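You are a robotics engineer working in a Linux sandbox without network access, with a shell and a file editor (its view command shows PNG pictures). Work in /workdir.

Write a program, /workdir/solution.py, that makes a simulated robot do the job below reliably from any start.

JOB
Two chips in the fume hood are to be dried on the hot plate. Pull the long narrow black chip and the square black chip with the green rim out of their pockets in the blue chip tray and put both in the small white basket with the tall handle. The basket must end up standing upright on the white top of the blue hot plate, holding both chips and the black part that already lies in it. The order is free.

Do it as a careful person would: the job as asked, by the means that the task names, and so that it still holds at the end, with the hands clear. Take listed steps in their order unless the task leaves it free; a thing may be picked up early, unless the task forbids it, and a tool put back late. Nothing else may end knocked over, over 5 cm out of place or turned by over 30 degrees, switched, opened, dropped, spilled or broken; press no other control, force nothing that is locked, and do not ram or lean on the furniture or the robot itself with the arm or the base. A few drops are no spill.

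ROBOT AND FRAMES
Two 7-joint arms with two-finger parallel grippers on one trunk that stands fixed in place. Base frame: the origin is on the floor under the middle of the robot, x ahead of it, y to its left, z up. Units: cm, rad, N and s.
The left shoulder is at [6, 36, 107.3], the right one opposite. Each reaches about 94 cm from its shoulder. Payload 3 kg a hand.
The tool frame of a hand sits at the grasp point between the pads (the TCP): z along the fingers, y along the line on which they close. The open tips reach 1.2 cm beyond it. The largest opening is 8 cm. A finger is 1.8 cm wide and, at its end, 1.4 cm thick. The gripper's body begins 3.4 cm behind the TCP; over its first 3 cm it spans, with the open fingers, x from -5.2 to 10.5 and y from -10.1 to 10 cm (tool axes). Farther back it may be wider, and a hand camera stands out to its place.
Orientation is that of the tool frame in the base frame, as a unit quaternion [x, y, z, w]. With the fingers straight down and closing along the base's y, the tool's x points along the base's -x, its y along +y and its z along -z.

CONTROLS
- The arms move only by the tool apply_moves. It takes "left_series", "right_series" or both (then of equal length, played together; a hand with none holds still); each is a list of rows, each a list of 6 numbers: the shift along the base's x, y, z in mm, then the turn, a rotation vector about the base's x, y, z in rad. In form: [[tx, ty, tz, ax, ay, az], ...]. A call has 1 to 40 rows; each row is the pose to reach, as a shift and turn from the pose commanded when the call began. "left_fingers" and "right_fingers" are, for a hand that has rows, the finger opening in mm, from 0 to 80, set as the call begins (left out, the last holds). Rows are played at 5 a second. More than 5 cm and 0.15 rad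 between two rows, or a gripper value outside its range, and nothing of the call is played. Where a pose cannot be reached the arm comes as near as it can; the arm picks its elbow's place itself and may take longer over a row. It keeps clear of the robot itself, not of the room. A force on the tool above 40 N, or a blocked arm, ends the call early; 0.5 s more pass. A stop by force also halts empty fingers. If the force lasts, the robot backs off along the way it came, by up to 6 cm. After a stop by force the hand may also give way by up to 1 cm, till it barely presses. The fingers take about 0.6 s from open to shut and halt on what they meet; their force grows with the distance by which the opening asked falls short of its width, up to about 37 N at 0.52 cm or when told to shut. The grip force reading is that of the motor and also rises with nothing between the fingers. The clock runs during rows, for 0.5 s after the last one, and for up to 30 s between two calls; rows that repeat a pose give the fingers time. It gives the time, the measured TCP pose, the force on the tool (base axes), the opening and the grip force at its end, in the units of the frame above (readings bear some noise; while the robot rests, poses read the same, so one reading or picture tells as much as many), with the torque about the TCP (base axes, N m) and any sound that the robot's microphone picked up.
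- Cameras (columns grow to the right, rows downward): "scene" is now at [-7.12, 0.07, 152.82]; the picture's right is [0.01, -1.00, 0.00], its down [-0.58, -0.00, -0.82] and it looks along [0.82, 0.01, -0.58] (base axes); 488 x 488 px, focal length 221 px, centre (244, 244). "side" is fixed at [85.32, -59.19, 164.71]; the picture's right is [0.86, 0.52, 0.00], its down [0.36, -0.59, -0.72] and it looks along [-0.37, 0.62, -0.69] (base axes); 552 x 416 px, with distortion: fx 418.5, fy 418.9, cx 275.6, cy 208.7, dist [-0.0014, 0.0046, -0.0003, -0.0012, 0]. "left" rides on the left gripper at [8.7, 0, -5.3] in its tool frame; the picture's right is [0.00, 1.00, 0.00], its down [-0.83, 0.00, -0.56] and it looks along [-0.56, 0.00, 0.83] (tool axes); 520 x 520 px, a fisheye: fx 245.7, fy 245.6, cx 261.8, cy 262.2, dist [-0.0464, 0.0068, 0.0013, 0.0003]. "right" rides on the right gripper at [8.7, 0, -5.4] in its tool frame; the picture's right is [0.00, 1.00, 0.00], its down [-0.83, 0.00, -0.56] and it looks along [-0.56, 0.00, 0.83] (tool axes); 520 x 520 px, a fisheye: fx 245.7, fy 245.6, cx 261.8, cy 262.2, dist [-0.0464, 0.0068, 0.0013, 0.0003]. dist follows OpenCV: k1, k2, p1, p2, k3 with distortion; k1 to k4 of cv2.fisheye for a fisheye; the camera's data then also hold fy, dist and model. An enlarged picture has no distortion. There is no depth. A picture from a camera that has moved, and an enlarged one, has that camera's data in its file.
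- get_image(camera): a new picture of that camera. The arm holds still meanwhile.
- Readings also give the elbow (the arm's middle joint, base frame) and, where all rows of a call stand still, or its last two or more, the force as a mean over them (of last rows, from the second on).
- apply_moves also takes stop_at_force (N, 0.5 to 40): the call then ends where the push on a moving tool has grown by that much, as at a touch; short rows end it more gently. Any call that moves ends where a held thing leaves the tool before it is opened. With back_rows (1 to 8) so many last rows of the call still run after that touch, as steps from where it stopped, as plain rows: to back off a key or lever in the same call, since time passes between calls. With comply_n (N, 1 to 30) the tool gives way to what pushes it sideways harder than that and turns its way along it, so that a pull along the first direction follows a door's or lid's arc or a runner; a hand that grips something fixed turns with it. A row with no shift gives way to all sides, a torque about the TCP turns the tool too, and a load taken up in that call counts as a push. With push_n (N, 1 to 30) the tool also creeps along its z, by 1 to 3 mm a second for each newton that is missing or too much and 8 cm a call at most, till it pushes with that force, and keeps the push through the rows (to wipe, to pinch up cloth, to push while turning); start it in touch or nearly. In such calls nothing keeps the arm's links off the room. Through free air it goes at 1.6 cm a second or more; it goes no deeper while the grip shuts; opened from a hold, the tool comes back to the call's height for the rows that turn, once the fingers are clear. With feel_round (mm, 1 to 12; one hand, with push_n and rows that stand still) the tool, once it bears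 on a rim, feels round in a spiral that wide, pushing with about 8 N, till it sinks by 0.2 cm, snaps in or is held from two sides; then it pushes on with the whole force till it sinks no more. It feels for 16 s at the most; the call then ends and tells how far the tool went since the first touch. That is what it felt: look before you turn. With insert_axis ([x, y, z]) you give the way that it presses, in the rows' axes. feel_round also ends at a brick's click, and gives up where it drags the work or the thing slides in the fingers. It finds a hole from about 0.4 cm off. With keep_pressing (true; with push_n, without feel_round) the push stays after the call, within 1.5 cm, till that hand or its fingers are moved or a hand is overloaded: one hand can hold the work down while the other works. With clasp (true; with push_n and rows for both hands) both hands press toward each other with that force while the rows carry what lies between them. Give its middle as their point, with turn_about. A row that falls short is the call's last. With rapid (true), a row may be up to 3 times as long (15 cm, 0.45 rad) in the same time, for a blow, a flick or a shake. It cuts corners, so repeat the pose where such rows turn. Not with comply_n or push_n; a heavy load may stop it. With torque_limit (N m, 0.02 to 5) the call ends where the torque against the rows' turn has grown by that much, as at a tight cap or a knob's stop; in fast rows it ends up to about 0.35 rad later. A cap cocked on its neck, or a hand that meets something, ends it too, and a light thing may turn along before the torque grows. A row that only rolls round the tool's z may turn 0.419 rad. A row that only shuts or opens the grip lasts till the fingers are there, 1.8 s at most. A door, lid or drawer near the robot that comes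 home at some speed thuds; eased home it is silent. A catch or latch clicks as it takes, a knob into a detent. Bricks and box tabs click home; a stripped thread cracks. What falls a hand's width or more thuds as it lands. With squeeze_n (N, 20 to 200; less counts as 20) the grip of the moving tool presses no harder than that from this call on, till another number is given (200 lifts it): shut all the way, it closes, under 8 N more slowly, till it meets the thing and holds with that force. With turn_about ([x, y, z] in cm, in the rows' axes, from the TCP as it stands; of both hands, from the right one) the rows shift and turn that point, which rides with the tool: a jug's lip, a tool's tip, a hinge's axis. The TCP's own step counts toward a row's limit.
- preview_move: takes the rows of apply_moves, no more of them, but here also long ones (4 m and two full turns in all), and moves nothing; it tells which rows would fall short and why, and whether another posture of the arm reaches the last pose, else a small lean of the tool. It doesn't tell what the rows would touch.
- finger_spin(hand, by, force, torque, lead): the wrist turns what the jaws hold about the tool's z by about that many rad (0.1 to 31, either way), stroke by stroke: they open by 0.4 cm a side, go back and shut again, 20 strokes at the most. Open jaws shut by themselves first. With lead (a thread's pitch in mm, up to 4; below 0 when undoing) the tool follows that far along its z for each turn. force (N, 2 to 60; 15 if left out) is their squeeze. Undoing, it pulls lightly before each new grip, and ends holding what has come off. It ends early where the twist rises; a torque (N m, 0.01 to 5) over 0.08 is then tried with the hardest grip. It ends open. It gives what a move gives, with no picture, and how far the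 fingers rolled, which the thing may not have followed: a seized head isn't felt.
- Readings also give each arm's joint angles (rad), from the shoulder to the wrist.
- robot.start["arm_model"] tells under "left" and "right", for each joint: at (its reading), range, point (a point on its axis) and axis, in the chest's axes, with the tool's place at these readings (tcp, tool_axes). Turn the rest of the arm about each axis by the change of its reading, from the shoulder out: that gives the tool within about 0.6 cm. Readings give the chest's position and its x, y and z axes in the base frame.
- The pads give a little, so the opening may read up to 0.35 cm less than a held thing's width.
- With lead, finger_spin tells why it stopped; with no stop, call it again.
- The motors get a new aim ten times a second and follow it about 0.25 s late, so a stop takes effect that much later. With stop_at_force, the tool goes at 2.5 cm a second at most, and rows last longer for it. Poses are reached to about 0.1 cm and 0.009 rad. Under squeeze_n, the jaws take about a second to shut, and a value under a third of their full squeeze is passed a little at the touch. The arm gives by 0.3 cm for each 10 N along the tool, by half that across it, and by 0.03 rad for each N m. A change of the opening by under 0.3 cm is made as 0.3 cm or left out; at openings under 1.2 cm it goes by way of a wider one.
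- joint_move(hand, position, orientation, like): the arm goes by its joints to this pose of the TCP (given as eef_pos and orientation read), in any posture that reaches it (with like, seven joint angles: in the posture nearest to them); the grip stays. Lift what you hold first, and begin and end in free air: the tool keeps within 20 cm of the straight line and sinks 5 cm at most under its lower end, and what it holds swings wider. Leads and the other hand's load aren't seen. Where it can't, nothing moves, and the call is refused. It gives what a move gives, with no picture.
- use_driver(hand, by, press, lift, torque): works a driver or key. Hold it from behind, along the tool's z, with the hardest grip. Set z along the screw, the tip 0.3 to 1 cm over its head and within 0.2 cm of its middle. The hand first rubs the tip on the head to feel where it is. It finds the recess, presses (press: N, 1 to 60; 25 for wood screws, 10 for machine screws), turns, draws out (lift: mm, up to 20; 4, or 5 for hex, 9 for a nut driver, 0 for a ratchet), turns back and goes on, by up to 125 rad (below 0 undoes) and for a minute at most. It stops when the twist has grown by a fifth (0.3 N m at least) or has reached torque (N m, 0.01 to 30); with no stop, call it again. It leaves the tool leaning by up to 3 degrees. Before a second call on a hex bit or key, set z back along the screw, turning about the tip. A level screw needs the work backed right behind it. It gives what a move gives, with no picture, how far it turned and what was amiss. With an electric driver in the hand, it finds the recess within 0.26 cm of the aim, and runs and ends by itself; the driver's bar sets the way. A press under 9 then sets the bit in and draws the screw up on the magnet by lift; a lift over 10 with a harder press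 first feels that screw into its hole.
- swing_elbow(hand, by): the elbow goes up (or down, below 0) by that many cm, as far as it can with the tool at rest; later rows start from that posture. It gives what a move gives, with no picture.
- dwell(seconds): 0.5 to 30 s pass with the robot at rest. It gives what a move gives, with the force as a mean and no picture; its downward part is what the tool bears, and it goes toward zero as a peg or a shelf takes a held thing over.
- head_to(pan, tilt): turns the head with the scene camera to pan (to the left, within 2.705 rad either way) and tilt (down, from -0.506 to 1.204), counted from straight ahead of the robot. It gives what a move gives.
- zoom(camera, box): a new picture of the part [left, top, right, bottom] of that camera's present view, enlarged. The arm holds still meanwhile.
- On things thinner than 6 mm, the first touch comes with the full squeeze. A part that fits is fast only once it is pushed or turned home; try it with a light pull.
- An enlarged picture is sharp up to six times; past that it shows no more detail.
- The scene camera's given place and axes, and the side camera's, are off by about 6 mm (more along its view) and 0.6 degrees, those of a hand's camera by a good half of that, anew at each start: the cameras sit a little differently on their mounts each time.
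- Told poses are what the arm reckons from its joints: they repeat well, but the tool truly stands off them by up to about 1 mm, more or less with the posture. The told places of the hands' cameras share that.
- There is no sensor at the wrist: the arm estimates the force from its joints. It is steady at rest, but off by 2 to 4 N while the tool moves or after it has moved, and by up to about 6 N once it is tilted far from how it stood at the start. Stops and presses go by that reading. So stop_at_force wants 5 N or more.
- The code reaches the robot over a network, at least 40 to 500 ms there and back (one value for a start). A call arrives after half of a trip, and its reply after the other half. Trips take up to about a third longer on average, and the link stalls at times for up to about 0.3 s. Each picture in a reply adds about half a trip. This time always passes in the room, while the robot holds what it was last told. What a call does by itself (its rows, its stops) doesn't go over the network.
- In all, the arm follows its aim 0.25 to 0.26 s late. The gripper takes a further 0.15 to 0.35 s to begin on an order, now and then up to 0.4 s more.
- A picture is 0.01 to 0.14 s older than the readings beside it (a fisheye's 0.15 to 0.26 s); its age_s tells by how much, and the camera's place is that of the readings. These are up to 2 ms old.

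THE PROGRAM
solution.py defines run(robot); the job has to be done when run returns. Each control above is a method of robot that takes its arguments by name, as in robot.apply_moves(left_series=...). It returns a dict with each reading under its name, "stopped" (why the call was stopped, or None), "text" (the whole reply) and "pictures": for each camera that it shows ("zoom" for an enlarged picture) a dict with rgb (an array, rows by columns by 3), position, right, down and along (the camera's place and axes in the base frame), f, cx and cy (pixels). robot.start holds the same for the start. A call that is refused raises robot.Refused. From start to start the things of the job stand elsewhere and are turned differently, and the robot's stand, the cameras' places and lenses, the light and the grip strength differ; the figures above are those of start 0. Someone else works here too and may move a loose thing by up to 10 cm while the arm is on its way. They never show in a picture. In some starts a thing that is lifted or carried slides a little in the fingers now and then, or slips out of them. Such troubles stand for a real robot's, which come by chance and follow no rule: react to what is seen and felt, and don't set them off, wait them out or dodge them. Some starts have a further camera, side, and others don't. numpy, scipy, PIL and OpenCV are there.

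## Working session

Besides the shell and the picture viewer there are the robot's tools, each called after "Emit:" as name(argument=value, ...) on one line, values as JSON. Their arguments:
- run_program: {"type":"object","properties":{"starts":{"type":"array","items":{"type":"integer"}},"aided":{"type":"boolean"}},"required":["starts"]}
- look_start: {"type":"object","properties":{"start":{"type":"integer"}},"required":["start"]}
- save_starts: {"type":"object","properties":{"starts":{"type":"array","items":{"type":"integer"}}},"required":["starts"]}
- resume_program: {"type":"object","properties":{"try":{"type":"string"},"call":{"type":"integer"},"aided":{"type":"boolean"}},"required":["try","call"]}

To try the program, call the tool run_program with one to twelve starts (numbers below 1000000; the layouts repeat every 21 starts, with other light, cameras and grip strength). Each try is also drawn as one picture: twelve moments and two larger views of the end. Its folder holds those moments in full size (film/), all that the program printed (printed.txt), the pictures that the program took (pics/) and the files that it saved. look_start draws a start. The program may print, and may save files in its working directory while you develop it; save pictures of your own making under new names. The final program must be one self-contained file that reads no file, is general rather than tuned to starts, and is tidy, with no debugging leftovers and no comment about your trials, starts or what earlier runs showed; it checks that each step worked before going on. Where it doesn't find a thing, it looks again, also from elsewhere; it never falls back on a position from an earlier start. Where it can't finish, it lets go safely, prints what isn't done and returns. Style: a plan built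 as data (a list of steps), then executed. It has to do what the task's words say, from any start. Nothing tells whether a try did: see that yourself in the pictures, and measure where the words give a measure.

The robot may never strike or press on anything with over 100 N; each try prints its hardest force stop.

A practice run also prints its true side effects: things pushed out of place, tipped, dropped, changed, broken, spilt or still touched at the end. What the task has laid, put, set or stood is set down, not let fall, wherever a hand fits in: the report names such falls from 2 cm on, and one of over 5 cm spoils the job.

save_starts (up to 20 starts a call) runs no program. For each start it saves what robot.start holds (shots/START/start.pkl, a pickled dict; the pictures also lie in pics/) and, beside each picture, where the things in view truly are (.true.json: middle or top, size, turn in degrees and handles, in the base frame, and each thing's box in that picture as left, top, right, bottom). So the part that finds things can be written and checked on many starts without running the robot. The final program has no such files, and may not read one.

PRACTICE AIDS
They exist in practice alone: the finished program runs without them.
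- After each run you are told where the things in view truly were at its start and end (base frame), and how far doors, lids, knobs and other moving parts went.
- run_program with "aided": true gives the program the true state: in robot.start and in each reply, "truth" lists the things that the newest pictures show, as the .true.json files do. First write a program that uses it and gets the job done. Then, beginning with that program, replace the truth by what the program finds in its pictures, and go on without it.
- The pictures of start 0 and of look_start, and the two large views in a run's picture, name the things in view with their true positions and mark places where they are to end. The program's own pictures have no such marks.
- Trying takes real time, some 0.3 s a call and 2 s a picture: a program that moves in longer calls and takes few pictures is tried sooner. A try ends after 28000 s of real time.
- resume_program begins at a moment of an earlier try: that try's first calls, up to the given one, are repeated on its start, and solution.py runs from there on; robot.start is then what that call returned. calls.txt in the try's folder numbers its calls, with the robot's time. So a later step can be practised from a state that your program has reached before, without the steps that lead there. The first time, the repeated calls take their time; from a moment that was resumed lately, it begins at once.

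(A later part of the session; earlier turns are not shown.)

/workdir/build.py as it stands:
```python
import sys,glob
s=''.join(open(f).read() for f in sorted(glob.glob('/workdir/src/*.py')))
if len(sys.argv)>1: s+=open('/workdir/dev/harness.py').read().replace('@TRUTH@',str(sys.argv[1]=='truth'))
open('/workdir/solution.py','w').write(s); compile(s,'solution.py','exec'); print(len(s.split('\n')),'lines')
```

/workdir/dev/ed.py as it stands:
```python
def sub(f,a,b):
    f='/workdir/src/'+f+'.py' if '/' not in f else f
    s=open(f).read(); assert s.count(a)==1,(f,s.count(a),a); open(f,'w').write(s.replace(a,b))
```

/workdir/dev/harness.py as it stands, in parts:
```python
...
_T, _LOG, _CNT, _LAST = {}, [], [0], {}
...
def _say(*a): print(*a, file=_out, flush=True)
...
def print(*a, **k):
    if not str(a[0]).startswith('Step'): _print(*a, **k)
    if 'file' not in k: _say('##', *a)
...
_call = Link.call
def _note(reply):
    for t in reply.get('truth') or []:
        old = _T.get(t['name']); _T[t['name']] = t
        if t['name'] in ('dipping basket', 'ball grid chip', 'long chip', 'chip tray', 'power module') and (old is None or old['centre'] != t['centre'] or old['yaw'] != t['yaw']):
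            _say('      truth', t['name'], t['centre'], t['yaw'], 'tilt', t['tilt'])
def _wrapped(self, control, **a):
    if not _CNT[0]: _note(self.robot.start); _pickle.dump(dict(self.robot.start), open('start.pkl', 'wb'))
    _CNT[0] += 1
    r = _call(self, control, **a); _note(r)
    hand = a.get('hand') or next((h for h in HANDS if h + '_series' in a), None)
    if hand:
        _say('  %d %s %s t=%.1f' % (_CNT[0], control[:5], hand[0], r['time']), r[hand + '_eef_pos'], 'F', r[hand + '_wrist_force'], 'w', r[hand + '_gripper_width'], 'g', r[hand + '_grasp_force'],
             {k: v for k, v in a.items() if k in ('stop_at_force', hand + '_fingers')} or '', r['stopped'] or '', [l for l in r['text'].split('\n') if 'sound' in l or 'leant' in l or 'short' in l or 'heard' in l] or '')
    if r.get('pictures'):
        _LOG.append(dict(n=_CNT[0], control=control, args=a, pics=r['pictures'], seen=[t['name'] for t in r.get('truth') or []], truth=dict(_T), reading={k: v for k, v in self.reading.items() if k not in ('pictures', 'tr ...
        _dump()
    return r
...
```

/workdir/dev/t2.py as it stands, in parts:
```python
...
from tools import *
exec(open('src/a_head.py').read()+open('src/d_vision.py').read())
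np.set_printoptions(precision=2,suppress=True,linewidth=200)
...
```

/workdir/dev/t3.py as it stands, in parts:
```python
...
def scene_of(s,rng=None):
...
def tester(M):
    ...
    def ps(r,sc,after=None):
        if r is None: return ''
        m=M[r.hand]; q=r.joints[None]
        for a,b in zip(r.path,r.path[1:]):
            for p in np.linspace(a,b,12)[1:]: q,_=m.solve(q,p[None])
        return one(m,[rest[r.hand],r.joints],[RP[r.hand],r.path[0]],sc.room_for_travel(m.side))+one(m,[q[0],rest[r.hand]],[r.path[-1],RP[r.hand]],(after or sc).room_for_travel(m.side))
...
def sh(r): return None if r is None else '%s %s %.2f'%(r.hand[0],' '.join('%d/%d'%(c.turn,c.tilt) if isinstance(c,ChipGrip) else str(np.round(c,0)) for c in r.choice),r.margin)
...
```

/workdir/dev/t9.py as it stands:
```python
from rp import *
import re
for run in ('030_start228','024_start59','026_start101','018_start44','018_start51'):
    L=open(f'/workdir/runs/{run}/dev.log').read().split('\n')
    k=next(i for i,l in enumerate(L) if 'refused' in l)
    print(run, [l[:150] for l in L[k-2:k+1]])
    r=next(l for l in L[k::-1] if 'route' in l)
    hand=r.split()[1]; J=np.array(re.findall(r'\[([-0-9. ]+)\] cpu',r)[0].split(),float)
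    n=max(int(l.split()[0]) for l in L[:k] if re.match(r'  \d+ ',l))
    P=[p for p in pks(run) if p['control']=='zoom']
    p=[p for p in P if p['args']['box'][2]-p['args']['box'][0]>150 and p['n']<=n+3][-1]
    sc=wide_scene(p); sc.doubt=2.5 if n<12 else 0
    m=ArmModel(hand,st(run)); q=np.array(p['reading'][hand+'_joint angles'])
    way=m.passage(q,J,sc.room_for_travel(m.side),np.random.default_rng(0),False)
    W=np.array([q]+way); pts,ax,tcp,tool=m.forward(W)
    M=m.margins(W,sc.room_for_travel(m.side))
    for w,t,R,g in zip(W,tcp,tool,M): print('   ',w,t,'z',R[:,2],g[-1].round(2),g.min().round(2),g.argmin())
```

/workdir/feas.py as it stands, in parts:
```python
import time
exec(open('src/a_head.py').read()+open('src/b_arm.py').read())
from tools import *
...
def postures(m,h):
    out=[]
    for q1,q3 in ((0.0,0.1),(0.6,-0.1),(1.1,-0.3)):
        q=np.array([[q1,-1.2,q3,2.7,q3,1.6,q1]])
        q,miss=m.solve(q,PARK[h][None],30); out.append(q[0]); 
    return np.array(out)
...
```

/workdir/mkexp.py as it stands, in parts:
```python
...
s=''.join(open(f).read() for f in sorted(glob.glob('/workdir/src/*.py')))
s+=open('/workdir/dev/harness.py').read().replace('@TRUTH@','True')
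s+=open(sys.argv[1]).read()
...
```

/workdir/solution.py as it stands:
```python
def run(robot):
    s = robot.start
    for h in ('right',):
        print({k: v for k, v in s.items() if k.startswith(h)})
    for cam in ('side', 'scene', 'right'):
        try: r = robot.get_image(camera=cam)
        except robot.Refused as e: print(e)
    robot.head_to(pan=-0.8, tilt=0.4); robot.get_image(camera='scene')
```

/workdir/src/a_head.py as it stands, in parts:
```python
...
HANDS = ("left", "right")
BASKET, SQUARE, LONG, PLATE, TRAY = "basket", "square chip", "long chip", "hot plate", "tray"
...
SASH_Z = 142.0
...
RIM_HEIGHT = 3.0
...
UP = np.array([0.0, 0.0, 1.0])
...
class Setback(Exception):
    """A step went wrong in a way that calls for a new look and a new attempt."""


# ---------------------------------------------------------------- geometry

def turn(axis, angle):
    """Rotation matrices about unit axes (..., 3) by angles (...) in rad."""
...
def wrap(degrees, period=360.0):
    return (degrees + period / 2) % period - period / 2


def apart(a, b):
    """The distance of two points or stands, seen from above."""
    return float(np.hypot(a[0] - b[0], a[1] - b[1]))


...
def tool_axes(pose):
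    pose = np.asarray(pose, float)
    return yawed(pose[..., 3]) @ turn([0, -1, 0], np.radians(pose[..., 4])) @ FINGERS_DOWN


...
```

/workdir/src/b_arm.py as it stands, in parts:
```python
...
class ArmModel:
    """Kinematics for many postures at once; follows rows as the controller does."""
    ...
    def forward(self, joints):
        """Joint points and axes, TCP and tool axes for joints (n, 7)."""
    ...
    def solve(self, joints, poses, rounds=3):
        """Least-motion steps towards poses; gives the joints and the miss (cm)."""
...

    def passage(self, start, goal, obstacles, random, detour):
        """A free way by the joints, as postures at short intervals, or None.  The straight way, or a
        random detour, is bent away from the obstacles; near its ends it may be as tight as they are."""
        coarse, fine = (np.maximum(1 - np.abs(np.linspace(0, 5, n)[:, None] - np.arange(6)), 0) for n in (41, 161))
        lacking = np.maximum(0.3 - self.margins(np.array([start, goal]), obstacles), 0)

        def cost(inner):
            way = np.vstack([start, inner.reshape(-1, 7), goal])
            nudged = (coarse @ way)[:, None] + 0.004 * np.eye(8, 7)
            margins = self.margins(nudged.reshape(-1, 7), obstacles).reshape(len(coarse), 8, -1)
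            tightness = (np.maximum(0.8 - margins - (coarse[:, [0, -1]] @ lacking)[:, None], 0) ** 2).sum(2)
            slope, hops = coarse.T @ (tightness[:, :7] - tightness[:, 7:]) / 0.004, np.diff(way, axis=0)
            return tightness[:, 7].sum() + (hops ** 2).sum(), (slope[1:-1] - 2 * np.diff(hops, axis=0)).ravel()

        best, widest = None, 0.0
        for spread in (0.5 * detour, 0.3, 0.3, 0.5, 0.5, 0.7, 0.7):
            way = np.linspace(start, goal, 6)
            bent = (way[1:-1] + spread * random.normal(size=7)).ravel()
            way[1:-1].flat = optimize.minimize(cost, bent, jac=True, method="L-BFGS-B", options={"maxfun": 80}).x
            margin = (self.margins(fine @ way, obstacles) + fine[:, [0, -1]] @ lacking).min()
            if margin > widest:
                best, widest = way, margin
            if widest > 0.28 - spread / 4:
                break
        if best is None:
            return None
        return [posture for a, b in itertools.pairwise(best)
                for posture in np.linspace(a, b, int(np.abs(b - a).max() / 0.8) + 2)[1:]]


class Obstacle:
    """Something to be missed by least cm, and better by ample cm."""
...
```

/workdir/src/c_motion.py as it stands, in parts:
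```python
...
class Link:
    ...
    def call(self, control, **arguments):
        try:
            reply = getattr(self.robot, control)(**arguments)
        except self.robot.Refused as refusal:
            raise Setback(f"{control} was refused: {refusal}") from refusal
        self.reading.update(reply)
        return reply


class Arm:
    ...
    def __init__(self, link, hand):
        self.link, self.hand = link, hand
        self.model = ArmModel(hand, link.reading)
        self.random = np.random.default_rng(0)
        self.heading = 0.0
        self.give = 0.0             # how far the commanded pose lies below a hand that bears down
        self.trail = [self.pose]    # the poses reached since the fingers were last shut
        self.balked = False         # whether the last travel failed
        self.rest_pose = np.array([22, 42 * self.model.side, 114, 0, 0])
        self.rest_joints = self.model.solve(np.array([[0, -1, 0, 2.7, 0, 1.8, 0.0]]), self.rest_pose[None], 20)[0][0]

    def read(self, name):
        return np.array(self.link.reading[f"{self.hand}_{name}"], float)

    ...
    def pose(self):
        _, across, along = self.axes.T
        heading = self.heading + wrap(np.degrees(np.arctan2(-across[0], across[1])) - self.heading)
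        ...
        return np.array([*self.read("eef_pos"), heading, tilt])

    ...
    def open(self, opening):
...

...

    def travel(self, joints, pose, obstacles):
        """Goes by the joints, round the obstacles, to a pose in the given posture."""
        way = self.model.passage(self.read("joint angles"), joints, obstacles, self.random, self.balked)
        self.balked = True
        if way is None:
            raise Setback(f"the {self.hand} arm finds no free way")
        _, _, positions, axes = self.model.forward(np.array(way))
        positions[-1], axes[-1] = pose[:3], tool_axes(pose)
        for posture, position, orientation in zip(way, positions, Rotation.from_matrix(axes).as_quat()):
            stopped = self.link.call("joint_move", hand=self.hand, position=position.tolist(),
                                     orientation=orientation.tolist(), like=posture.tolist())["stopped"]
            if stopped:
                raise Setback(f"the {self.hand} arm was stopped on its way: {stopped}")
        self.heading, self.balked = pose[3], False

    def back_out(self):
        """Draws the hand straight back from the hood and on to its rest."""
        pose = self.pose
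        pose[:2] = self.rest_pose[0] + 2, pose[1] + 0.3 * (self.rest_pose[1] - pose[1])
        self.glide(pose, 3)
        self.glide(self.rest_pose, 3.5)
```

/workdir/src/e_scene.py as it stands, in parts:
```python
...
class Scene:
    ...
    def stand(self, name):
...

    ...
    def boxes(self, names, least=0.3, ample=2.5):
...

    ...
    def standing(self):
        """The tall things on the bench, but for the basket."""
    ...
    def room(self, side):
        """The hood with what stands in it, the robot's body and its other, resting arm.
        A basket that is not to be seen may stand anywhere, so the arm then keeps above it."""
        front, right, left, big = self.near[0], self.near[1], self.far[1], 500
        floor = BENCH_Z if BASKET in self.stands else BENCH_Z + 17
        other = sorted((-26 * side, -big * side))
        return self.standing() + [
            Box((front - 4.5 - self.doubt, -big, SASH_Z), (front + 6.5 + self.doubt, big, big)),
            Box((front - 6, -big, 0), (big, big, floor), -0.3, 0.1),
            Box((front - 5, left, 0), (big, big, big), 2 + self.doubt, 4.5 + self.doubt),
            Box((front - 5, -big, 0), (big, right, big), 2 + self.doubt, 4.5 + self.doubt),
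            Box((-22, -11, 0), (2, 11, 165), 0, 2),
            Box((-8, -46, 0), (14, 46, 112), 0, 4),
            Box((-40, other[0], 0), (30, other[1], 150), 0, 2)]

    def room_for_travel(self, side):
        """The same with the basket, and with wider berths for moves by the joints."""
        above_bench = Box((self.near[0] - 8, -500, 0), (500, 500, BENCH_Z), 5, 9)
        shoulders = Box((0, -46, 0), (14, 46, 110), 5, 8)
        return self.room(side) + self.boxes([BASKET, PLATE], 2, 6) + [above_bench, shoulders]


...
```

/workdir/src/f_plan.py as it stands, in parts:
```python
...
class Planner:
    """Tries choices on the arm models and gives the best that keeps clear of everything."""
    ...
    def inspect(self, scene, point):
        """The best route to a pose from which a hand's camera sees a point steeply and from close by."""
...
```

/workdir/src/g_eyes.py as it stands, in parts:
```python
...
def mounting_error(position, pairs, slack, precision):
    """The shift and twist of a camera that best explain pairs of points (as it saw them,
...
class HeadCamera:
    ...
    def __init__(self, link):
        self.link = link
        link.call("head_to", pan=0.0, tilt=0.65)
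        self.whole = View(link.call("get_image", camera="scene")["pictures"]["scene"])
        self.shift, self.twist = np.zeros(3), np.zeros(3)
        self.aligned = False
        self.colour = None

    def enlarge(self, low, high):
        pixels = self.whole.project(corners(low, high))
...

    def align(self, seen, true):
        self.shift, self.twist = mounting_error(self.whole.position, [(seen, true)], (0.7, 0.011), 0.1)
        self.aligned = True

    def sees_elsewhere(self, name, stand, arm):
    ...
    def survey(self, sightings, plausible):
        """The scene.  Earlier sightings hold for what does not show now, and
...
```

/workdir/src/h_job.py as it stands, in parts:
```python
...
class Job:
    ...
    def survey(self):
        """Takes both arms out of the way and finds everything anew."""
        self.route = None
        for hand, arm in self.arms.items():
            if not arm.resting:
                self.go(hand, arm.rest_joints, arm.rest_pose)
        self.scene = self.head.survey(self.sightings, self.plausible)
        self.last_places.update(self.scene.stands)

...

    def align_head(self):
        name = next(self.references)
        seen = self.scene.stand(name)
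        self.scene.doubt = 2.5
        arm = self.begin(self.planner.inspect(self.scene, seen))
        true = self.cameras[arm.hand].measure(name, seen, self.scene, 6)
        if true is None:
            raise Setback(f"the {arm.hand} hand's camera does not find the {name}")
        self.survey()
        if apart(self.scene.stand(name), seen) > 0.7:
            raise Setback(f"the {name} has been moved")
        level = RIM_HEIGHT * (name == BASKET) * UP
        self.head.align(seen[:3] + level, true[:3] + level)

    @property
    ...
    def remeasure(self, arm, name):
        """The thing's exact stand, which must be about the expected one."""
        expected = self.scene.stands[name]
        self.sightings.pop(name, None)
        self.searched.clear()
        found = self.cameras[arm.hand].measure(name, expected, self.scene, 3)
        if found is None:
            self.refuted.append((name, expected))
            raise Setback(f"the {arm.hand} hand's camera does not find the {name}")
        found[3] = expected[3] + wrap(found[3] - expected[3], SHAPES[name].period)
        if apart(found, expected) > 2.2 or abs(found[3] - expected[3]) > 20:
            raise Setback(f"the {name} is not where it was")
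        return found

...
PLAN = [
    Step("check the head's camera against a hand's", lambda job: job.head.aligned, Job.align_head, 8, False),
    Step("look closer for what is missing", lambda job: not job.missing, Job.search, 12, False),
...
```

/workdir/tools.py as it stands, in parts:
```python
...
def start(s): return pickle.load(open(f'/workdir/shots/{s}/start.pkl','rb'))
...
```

```bash
cd /workdir && python3 - <<'E'
exec(open('dev/ed.py').read())
sub('src/e_scene.py','''        shoulders = Box((0, -46, 0), (14, 46, 110), 5, 8)
        return self.room(side) + self.boxes([BASKET, PLATE], 2, 6) + [above_bench, shoulders]''','''        return self.room(side) + self.boxes([BASKET, PLATE], 2, 6) + [above_bench]''')
sub('src/e_scene.py','''        """The hood with what stands in it, the robot's body and its other, resting arm.
        A basket that is not to be seen may stand anywhere, so the arm then keeps above it."""''','''        """The hood with what stands in it, the robot's body and its other, resting arm.
        A basket that is not to be seen may stand anywhere, so the arm then keeps above it."""''')
sub('src/e_scene.py','''        other = sorted((-26 * side, -big * side))
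        return self.standing() + [
            Box((front - 4.5 - self.doubt, -big, SASH_Z), (front + 6.5 + self.doubt, big, big)),
            Box((front - 6, -big, 0), (big, big, floor), -0.3, 0.1),
            Box((front - 5, left, 0), (big, big, big), 2 + self.doubt, 4.5 + self.doubt),
            Box((front - 5, -big, 0), (big, right, big), 2 + self.doubt, 4.5 + self.doubt),
            Box((-22, -11, 0), (2, 11, 165), 0, 2),
            Box((-8, -46, 0), (14, 46, 112), 0, 4),
            Box((-40, other[0], 0), (30, other[1], 150), 0, 2)]
''','''        other, berth = sorted((-26 * side, -big * side)), (2 + self.doubt, 4.5 + self.doubt)
        return self.standing() + [
            Box((front - 4.5 - self.doubt, -big, SASH_Z), (front + 6.5 + self.doubt, big, big)),    # sash
            Box((front - 6, -big, 0), (big, big, floor), -0.3, 0.1),                                # bench
            Box((front - 5, left, 0), (big, big, big), *berth),                                     # left wall
            Box((front - 5, -big, 0), (big, right, big), *berth),                                   # right wall
            Box((front + 14, -big, 103), (big, right + 14, 115), *berth),                           # its taps
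            Box((-22, -11, 0), (2, 11, 165), 0, 2),                                                 # mast and head
            Box((-8, -46, 0), (14, 46, 112), 0, 8),                                                 # shoulders
            Box((-40, other[0], 0), (30, other[1], 150), 0, 2)]                                     # other arm
''')
sub('src/a_head.py','''    """A step went wrong in a way that calls for a new look and a new attempt."""
''','''    """A step went wrong in a way that calls for a new look and a new attempt."""


class Refusal(Setback):
    """The robot did not take a call, and nothing moved."""
''')
sub('src/c_motion.py','''raise Setback(f"{control} was refused: {refusal}")''','''raise Refusal(f"{control} was refused: {refusal}")''')
sub('src/c_motion.py','''        self.balked = False         # whether the last travel failed
''','')
s=open('src/c_motion.py').read()
a=s.index('    def travel('); b=s.index('    def back_out(')
s=s[:a]+'''    def hop_along(self, way, pose):
        """Goes by the joints through postures, of which the last has the given pose."""
        _, _, positions, axes = self.model.forward(np.array(way))
        positions[-1], axes[-1] = pose[:3], tool_axes(pose)
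        for posture, position, orientation in zip(way, positions, Rotation.from_matrix(axes).as_quat()):
            stopped = self.link.call("joint_move", hand=self.hand, position=position.tolist(),
                                     orientation=orientation.tolist(), like=posture.tolist())["stopped"]
            if stopped:
                raise Setback(f"the {self.hand} arm was stopped on its way: {stopped}")
        self.heading = pose[3]

    def travel(self, joints, pose, obstacles):
        """Goes round the obstacles to a pose in the given posture, by a detour if a hop is refused."""
        for detour in (False, True, True, True):
            way = self.model.passage(self.read("joint angles"), joints, obstacles, self.random, detour)
            if way is not None:
                with suppress(Refusal):
                    return self.hop_along(way, pose)
        raise Setback(f"the {self.hand} arm finds no free way")

'''+s[b:]
open('src/c_motion.py','w').write(s)
sub('src/g_eyes.py','''        self.aligned = False
        self.colour = None
''','''        self.aligned = False
        self.comparison = None      # a thing's name, and its stand as seen from here and by a hand's camera
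        self.colour = None
''')
sub('src/g_eyes.py','''    def align(self, seen, true):
        self.shift, self.twist = mounting_error(self.whole.position, [(seen, true)], (0.7, 0.011), 0.1)
        self.aligned = True
''','''    def align(self, scene):
        """Works out the mounting error, if the scene shows that the compared thing has not been moved."""
        name, seen, true = self.comparison
        self.comparison = None
        if name in scene.stands and apart(scene.stands[name], seen) < 0.7:
            level = RIM_HEIGHT * (name == BASKET) * UP
            pair = seen[:3] + level, true[:3] + level
            self.shift, self.twist = mounting_error(self.whole.position, [pair], (0.7, 0.011), 0.1)
            self.aligned = True
''')
sub('src/h_job.py','''        self.scene = self.head.survey(self.sightings, self.plausible)
''','''        if self.head.comparison and not self.head.aligned:
            self.head.align(self.head.survey(self.sightings, self.plausible))
        self.scene = self.head.survey(self.sightings, self.plausible)
''')
sub('src/h_job.py','''    def align_head(self):
        name''','''    def compare_cameras(self):
        name''')
sub('src/h_job.py','''        self.survey()
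        if apart(self.scene.stand(name), seen) > 0.7:
            raise Setback(f"the {name} has been moved")
        level = RIM_HEIGHT * (name == BASKET) * UP
        self.head.align(seen[:3] + level, true[:3] + level)
''','''        self.head.comparison = name, seen, true
''')
sub('src/h_job.py','Job.align_head','Job.compare_cameras')
sub('src/h_job.py','''        found[3] = expected[3] + wrap(found[3] - expected[3], SHAPES[name].period)
''','''        self.head.comparison = name, expected, found
        found[3] = expected[3] + wrap(found[3] - expected[3], SHAPES[name].period)
''')
sub('dev/harness.py','''    r = _call(self, control, **a); _note(r)
''','''    try: r = _call(self, control, **a)
    except Refusal:
        _say('    REFUSED', a.get('hand'), np.array(a.get('position', 0)), np.array(a.get('like', 0)), 'from', self.reading.get(str(a.get('hand')) + '_joint angles')); _CNT[0] -= 1; raise
    _note(r)
''')
E
cat > dev/t12.py <<'E'
exec(open('/workdir/dev/t3.py').read().split("if __name__")[0])
for s in map(int,sys.argv[1:]):
    S=start(s); M={h:ArmModel(h,S) for h in HANDS}; pl=Planner(M); ps=tester(M)
    for dx in (-2.5,):
        sc=scene_of(s); sc.near=sc.near+[dx,0]; sc.doubt=2.5
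        for n in (SQUARE,LONG,BASKET):
            r=pl.inspect(sc,sc.stands[n]); print(s,sc.near[0],'insp',sh(r),ps(r,sc),flush=True)
E
cd dev; (timeout 570 python3 t12.py 2 5 6 7 8 > /tmp/a.txt 2>&1 & timeout 570 python3 t12.py 14 15 17 18 19 > /tmp/b.txt 2>&1; wait); cat /tmp/a.txt /tmp/b.txt
```

```text
2 35.5 insp l 0 0 10 17 1.00 [25 n5 m0.6 z97 L94/72][29 n5 m0.6 z97 L94/72]
2 35.5 insp l 0 0 30 17 1.00 [25 n5 m0.6 z97 L98/72][35 n5 m0.6 z97 L97/72]
2 35.5 insp r 40 0 10 23 0.55 [191 n9 m0.0 z97 L179/61][137 n8 m0.3 z104 L119/61]
5 35.5 insp l 0 0 10 17 1.00 [47 n5 m0.7 z97 L97/67][81 n6 m0.3 z97 L82/67]
5 35.5 insp l 0 0 10 17 0.93 [NO PASSAGE][82 n7 m0.2 z96 L116/63]
5 35.5 insp r 0 0 10 23 0.66 [NO PASSAGE][NO PASSAGE]
6 35.5 insp r 0 20 10 17 1.00 [55 n5 m0.8 z101 L72/43][53 n5 m0.8 z101 L61/43]
6 35.5 insp r 0 40 10 17 1.00 [112 n5 m0.5 z98 L93/50][NO PASSAGE]
6 35.5 insp r 0 20 30 23 0.95 [99 n7 m0.6 z98 L107/34][167 n7 m0.1 z97 L109/34]
7 35.5 insp l -40 0 10 17 0.98 [42 n5 m0.7 z97 L93/66][98 n5 m0.4 z97 L83/66]
7 35.5 insp r 0 20 10 23 1.00 [56 n5 m0.8 z105 L88/48][36 n5 m0.7 z106 L62/48]
7 35.5 insp r 0 20 30 23 1.00 [NO PASSAGE][NO PASSAGE]
8 35.5 insp l 0 0 10 17 1.00 [52 n5 m0.7 z97 L94/67][72 n6 m0.2 z97 L83/67]
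8 35.5 insp l -40 0 10 17 1.00 [NO PASSAGE][44 n5 m0.7 z98 L93/66]
8 35.5 insp l 0 40 10 23 0.99 [32 n5 m0.7 z98 L101/70][30 n6 m0.4 z98 L107/70]
14 35.5 insp r 0 20 10 23 1.00 [55 n5 m0.7 z106 L64/48][50 n5 m0.8 z106 L64/48]
14 35.5 insp r 40 0 10 17 1.00 [NO PASSAGE][NO PASSAGE]
14 35.5 insp r -40 0 10 23 0.89 [NO PASSAGE][NO PASSAGE]
15 35.5 insp l 0 0 10 17 1.00 [27 n5 m0.6 z97 L97/72][27 n5 m0.6 z97 L97/72]
15 35.5 insp l 0 0 10 17 1.00 [27 n5 m0.7 z97 L95/68][25 n5 m0.7 z97 L101/68]
15 35.5 insp r -40 40 30 23 1.00 [53 n5 m0.5 z97 L99/59][179 n6 m0.4 z97 L85/59]
17 35.5 insp l 0 0 10 17 1.00 [45 n5 m0.7 z97 L96/67][72 n6 m0.2 z97 L82/67]
17 35.5 insp l 0 0 10 17 1.00 [NO PASSAGE][84 n6 m0.3 z96 L111/66]
17 35.5 insp l 0 20 10 30 0.99 [29 n6 m0.6 z98 L109/74][30 n6 m0.6 z98 L109/74]
18 35.5 insp l -40 0 10 17 0.98 [48 n5 m0.7 z97 L94/66][98 n5 m0.4 z98 L83/66]
18 35.5 insp l 0 20 10 17 0.92 [NO PASSAGE][49 n5 m0.5 z98 L81/59]
18 35.5 insp l 0 40 10 23 1.00 [54 n5 m0.7 z97 L109/75][52 n7 m0.4 z98 L126/75]
19 35.5 insp l 0 0 10 17 1.00 [49 n5 m0.7 z98 L95/67][73 n6 m0.2 z97 L82/67]
19 35.5 insp l 0 0 10 17 1.00 [NO PASSAGE][123 n6 m0.5 z97 L104/64]
19 35.5 insp r 40 20 30 30 1.00 [25 n5 m0.8 z105 L43/25][23 n5 m0.8 z105 L43/25]
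```

```bash
cd /workdir && cat > dev/t13.py <<'E'
exec(open('/workdir/dev/t3.py').read().split("if __name__")[0])
class Sash(Box):
    def distance(self,points):
        d=super().distance(points); return np.where(d<0, self.low[2]-points[...,2], d)
def passage(self,start,goal,obstacles,random,N,rounds=5):
    coarse, fine = (np.maximum(1 - np.abs(np.linspace(0, 5, n)[:, None] - np.arange(6)), 0) for n in (41, 161))
    lacking = np.maximum(0.3 - self.margins(np.array([start, goal]), obstacles), 0)
    def tightness(postures):
        margins = self.margins(postures.reshape(-1, 7), obstacles).reshape(len(coarse), postures.shape[1], -1)
        return (np.maximum(0.8 - margins - (coarse[:, [0, -1]] @ lacking)[:, None], 0) ** 2).sum(2)
    def cost(inner):
        way = np.vstack([start, inner.reshape(-1, 7), goal])
        t = tightness((coarse @ way)[:, None] + 0.004 * np.eye(8, 7))
        slope, hops = coarse.T @ (t[:, :7] - t[:, 7:]) / 0.004, np.diff(way, axis=0)
        return t[:, 7].sum() + (hops ** 2).sum(), (slope[1:-1] - 2 * np.diff(hops, axis=0)).ravel()
    best,widest=None,0.0
    arch=np.sin(np.pi*np.outer(np.linspace(0,1,6),(1,2)))*(1,0.5)
    for k,spread in enumerate((0.0,0.3,0.3,0.5,0.5,0.7,0.7)):
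        if N>1:
            sp=max(spread,0.3)
            ways=np.linspace(start,goal,6)+arch@(sp*random.normal(size=(N,2,7))*np.linspace(0,1.5,N)[:,None,None])
            c=tightness((coarse@ways).transpose(1,0,2)).sum(0)+(np.diff(ways,axis=1)**2).sum((1,2))
            way=ways[c.argmin()]
        else:
            way=np.linspace(start,goal,6); way[1:-1]+=spread*random.normal(size=7)
        way[1:-1].flat = optimize.minimize(cost, way[1:-1].ravel(), jac=True, method="L-BFGS-B", options={"maxfun": 80}).x
        margin = (self.margins(fine @ way, obstacles) + fine[:, [0, -1]] @ lacking).min()
        if margin > widest: best, widest = way, margin
        if widest > 0.28 - spread / 4: break
    return best,widest,k
cases=[]
for s in map(int,sys.argv[2:]):
    S=start(s); M={h:ArmModel(h,S) for h in HANDS}; pl=Planner(M)
    sc=scene_of(s); sc.near=sc.near+[-2.5,0]; sc.doubt=2.5
    for n in (SQUARE,LONG,BASKET):
        r=pl.inspect(sc,sc.stands[n]); m=M[r.hand]
        rest=m.solve(np.array([[0,-1,0,2.7,0,1.8,0.]]),np.array([[22,42*m.side,114,0,0.]]),20)[0][0]
        cases.append((m,rest,r.joints,sc.room_for_travel(m.side)))
for var in sys.argv[1].split(','):
    out=[]; t0=time.time(); L=[]
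    for m,a,b,obs in cases:
        obs=list(obs)
        if 's' in var: o=obs[2]; obs[2]=Sash(o.low,o.high,o.least,o.ample)
        w,mg,k=passage(m,a,b,obs,np.random.default_rng(1),150 if 'n' in var else 1)
        out.append('%.1f/%d'%(mg,k) if w is not None else '-----')
        if w is not None: L.append(np.linalg.norm(np.diff(w,axis=0),axis=1).sum())
    print(var.ljust(3),' '.join(out),'t %.0f'%(time.time()-t0),'len %.2f'%np.mean(L),flush=True)
E
cd dev; (timeout 575 python3 t13.py o,n 5 6 7 14 18 > /tmp/a.txt 2>&1 & timeout 575 python3 t13.py s,sn 5 6 7 14 18 > /tmp/b.txt 2>&1; wait); cat /tmp/a.txt /tmp/b.txt
```

```text
o   0.5/6 0.1/5 ----- 0.5/5 0.4/4 0.3/3 0.4/6 0.5/5 ----- 0.2/3 ----- ----- 0.5/6 0.4/5 0.4/5 t 266 len 4.16
n   0.2/1 0.2/1 0.2/6 0.5/0 0.2/3 0.4/1 0.4/1 0.5/0 ----- 0.5/0 ----- ----- 0.4/1 0.5/2 0.4/6 t 171 len 3.86
s   0.5/6 0.3/5 ----- 0.5/5 0.4/3 0.1/5 0.5/6 0.5/5 ----- 0.5/4 ----- ----- 0.5/6 0.5/5 0.4/5 t 270 len 3.87
sn  0.2/1 0.2/3 0.2/6 0.5/0 0.2/4 0.4/1 0.4/1 ----- ----- 0.5/0 ----- ----- 0.4/1 0.5/2 0.4/6 t 185 len 3.94
```

```bash
cd /workdir && python3 - <<'E'
s=open('src/b_arm.py').read()
a=s.index('    def passage('); b=s.index('        if best is None:\n')
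s=s[:a]+'''    def passage(self, start, goal, obstacles, random, detour):
        """A free way by the joints, as postures at short intervals, or None.  The best of many random
        arches, wide ones for a detour, is bent away from the obstacles.  Near its ends it may be as
        tight as they are."""
        coarse, fine = (np.maximum(1 - np.abs(np.linspace(0, 5, n)[:, None] - np.arange(6)), 0) for n in (41, 161))
        arches = np.sin(np.pi * np.outer(np.linspace(0, 1, 6), (1, 2))) * (1, 0.5)
        lacking = np.maximum(0.3 - self.margins(np.array([start, goal]), obstacles), 0)

        def tightness(postures):
            margins = self.margins(postures.reshape(-1, 7), obstacles).reshape(len(postures), len(coarse), -1)
            return (np.maximum(0.8 - margins - coarse[:, [0, -1]] @ lacking, 0) ** 2).sum(2)

        def cost(inner):
            way = np.vstack([start, inner.reshape(-1, 7), goal])
            nudged, hops = tightness(coarse @ way + 0.004 * np.eye(8, 7)[:, None]), np.diff(way, axis=0)
            slope = ((nudged[:7] - nudged[7]) @ coarse).T / 0.004
            return nudged[7].sum() + (hops ** 2).sum(), (slope[1:-1] - 2 * np.diff(hops, axis=0)).ravel()

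        best, widest = None, 0.0
        for spread in (0.3, 0.3, 0.4, 0.5, 0.5, 0.7, 0.7):
            bends = spread * np.linspace(1.0 * detour, 1.5, 150)[:, None, None] * random.normal(size=(150, 2, 7))
            ways = np.linspace(start, goal, 6) + arches @ bends
            way = ways[(tightness(coarse @ ways).sum(1) + (np.diff(ways, axis=1) ** 2).sum((1, 2))).argmin()]
            bent = optimize.minimize(cost, way[1:-1].ravel(), jac=True, method="L-BFGS-B", options={"maxfun": 80})
            way[1:-1].flat = bent.x
            margin = (self.margins(fine @ way, obstacles) + fine[:, [0, -1]] @ lacking).min()
            if margin > widest:
                best, widest = way, margin
            if widest > 0.38 - spread / 3:
                break
'''+s[b:]
open('src/b_arm.py','w').write(s)
E
cd dev && python3 t9.py 2>&1 | head -21 | cut -c1-150; (timeout 500 python3 t3.py 0 1 2 3 4 5 6 7 8 9 10 > /tmp/a.txt 2>&1 & timeout 500 python3 t3.py 11 12 13 14 15 16 17 18 19 20 > /tmp/b.txt 2>&1; wait);  cat /tmp/a.txt /tmp/b.txt | grep -o "ready [0-9.]*" | tr '\n' ' '; grep -c "NO PASS" /tmp/a.txt /tmp/b.txt; cat /tmp/a.txt /tmp/b.txt | grep -o " m[-0-9.]* " | sort | uniq -c | tr '\n' ' '; grep -c "^[0-9]" /tmp/a.txt /tmp/b.txt; grep -h -E "None|NO PASS" /tmp/a.txt /tmp/b.txt
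```

```text
030_start228 ["## Step: check the head's camera against a hand's", '    route left (0, 0, 10, 17) margin 1.00 [ 1.29  0.52 -0.6   1.65  0.32  1.08  0.
    [ 0.49 -1.52 -0.4   2.77 -0.41  1.86  0.35] [ 21.98  41.98 113.99] z [-0. -0. -1.] 1.0 0.5 0
    [ 0.54 -1.19 -0.66  2.77 -0.08  1.88  0.45] [ 20.89  35.79 109.44] z [-0.5  -0.34 -0.8 ] 1.0 0.66 9
    [ 0.88 -0.69 -0.5   2.6   0.02  1.68  0.49] [ 27.49  24.56 107.99] z [-0.56 -0.02 -0.83] 1.0 1.0 0
    [ 1.18 -0.23 -0.38  2.38  0.11  1.47  0.53] [ 29.03   8.29 103.3 ] z [-0.45  0.21 -0.87] 1.0 1.0 0
    [ 1.35  0.11 -0.39  1.98  0.21  1.26  0.57] [ 33.6  -10.2  104.34] z [-0.23  0.07 -0.97] 1.0 1.0 0
    [ 1.29  0.52 -0.6   1.65  0.32  1.08  0.6 ] [ 53.24 -11.44  99.12] z [-0.    0.01 -1.  ] 1.0 0.45 2
024_start59 ["## Step: check the head's camera against a hand's", '    route left (0, 0, 10, 17) margin 1.00 [ 1.28  0.62 -0.57  1.49  0.35  1.14  0.6
    [ 0.5  -1.52 -0.4   2.77 -0.42  1.86  0.36] [ 22.06  41.9  114.  ] z [ 0.  0. -1.] 1.0 0.5 0
    [ 0.64 -1.28  0.02  2.79 -0.55  1.96  0.48] [ 22.06  38.43 115.96] z [ 0.03  0.61 -0.79] 1.0 0.67 0
    [ 0.9  -0.61 -0.32  2.61 -0.23  1.81  0.55] [ 26.2   27.57 106.72] z [-0.46  0.44 -0.77] 1.0 0.82 9
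    [ 1.11 -0.1  -0.24  2.32  0.    1.53  0.52] [ 29.     8.11 101.07] z [-0.38  0.42 -0.82] 1.0 0.97 9
    [ 1.32  0.25 -0.33  1.9   0.23  1.33  0.56] [ 32.2  -11.48  99.84] z [-0.29  0.18 -0.94] 1.0 1.0 0
    [ 1.28  0.62 -0.57  1.49  0.35  1.14  0.65] [ 52.87 -16.1   99.06] z [-0.    0.01 -1.  ] 1.0 1.0 0
026_start101 ["## Step: check the head's camera against a hand's", '    route left (0, 0, 10, 17) margin 1.00 [ 1.28  0.63 -0.57  1.47  0.36  1.15  0.
    [ 0.49 -1.52 -0.4   2.77 -0.41  1.86  0.34] [ 22.04  41.93 114.08] z [ 0. -0. -1.] 1.0 0.52 0
    [ 0.59 -1.14 -0.51  2.77 -0.2   1.96  0.44] [ 19.87  36.91 108.69] z [-0.53 -0.03 -0.85] 1.0 0.59 9
    [ 0.91 -0.58 -0.38  2.55 -0.07  1.76  0.51] [ 26.94  23.75 107.79] z [-0.53  0.24 -0.81] 1.0 1.0 0
    [ 1.16 -0.07 -0.34  2.3   0.07  1.55  0.56] [ 29.58   8.43 100.57] z [-0.47  0.38 -0.8 ] 1.0 1.0 0
    [ 1.25  0.3  -0.41  1.91  0.22  1.36  0.62] [38.62 -5.89 97.45] z [-0.33  0.22 -0.92] 0.8 0.8 14
    [ 1.28  0.63 -0.57  1.47  0.36  1.15  0.65] [ 52.76 -16.65  99.22] z [-0.01 -0.   -1.  ] 1.0 1.0 0
ready 0.96 ready 0.42 ready 0.62 ready 0.83 ready 0.65 ready 0.00 ready 0.65 ready 0.35 ready 0.50 ready 0.35 ready 0.00 ready 0.54 ready 0.61 ready 0.07 ready 0.56 ready 0.81 ready 1.00 ready 0.00 ready 0.56 ready 0.00 ready 0.69 ready 0.00 ready 0.70 ready 0.57 ready 0.75 ready 0.49 ready 0.45 /tmp/a.txt:0
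/tmp/b.txt:0
      2  m0.3        5  m0.4       12  m0.5       48  m0.6       57  m0.7       97  m0.8        1  m0.9  /tmp/a.txt:11
/tmp/b.txt:10
```

```bash
cd /workdir && python3 build.py log
```

```text
1520 lines
```

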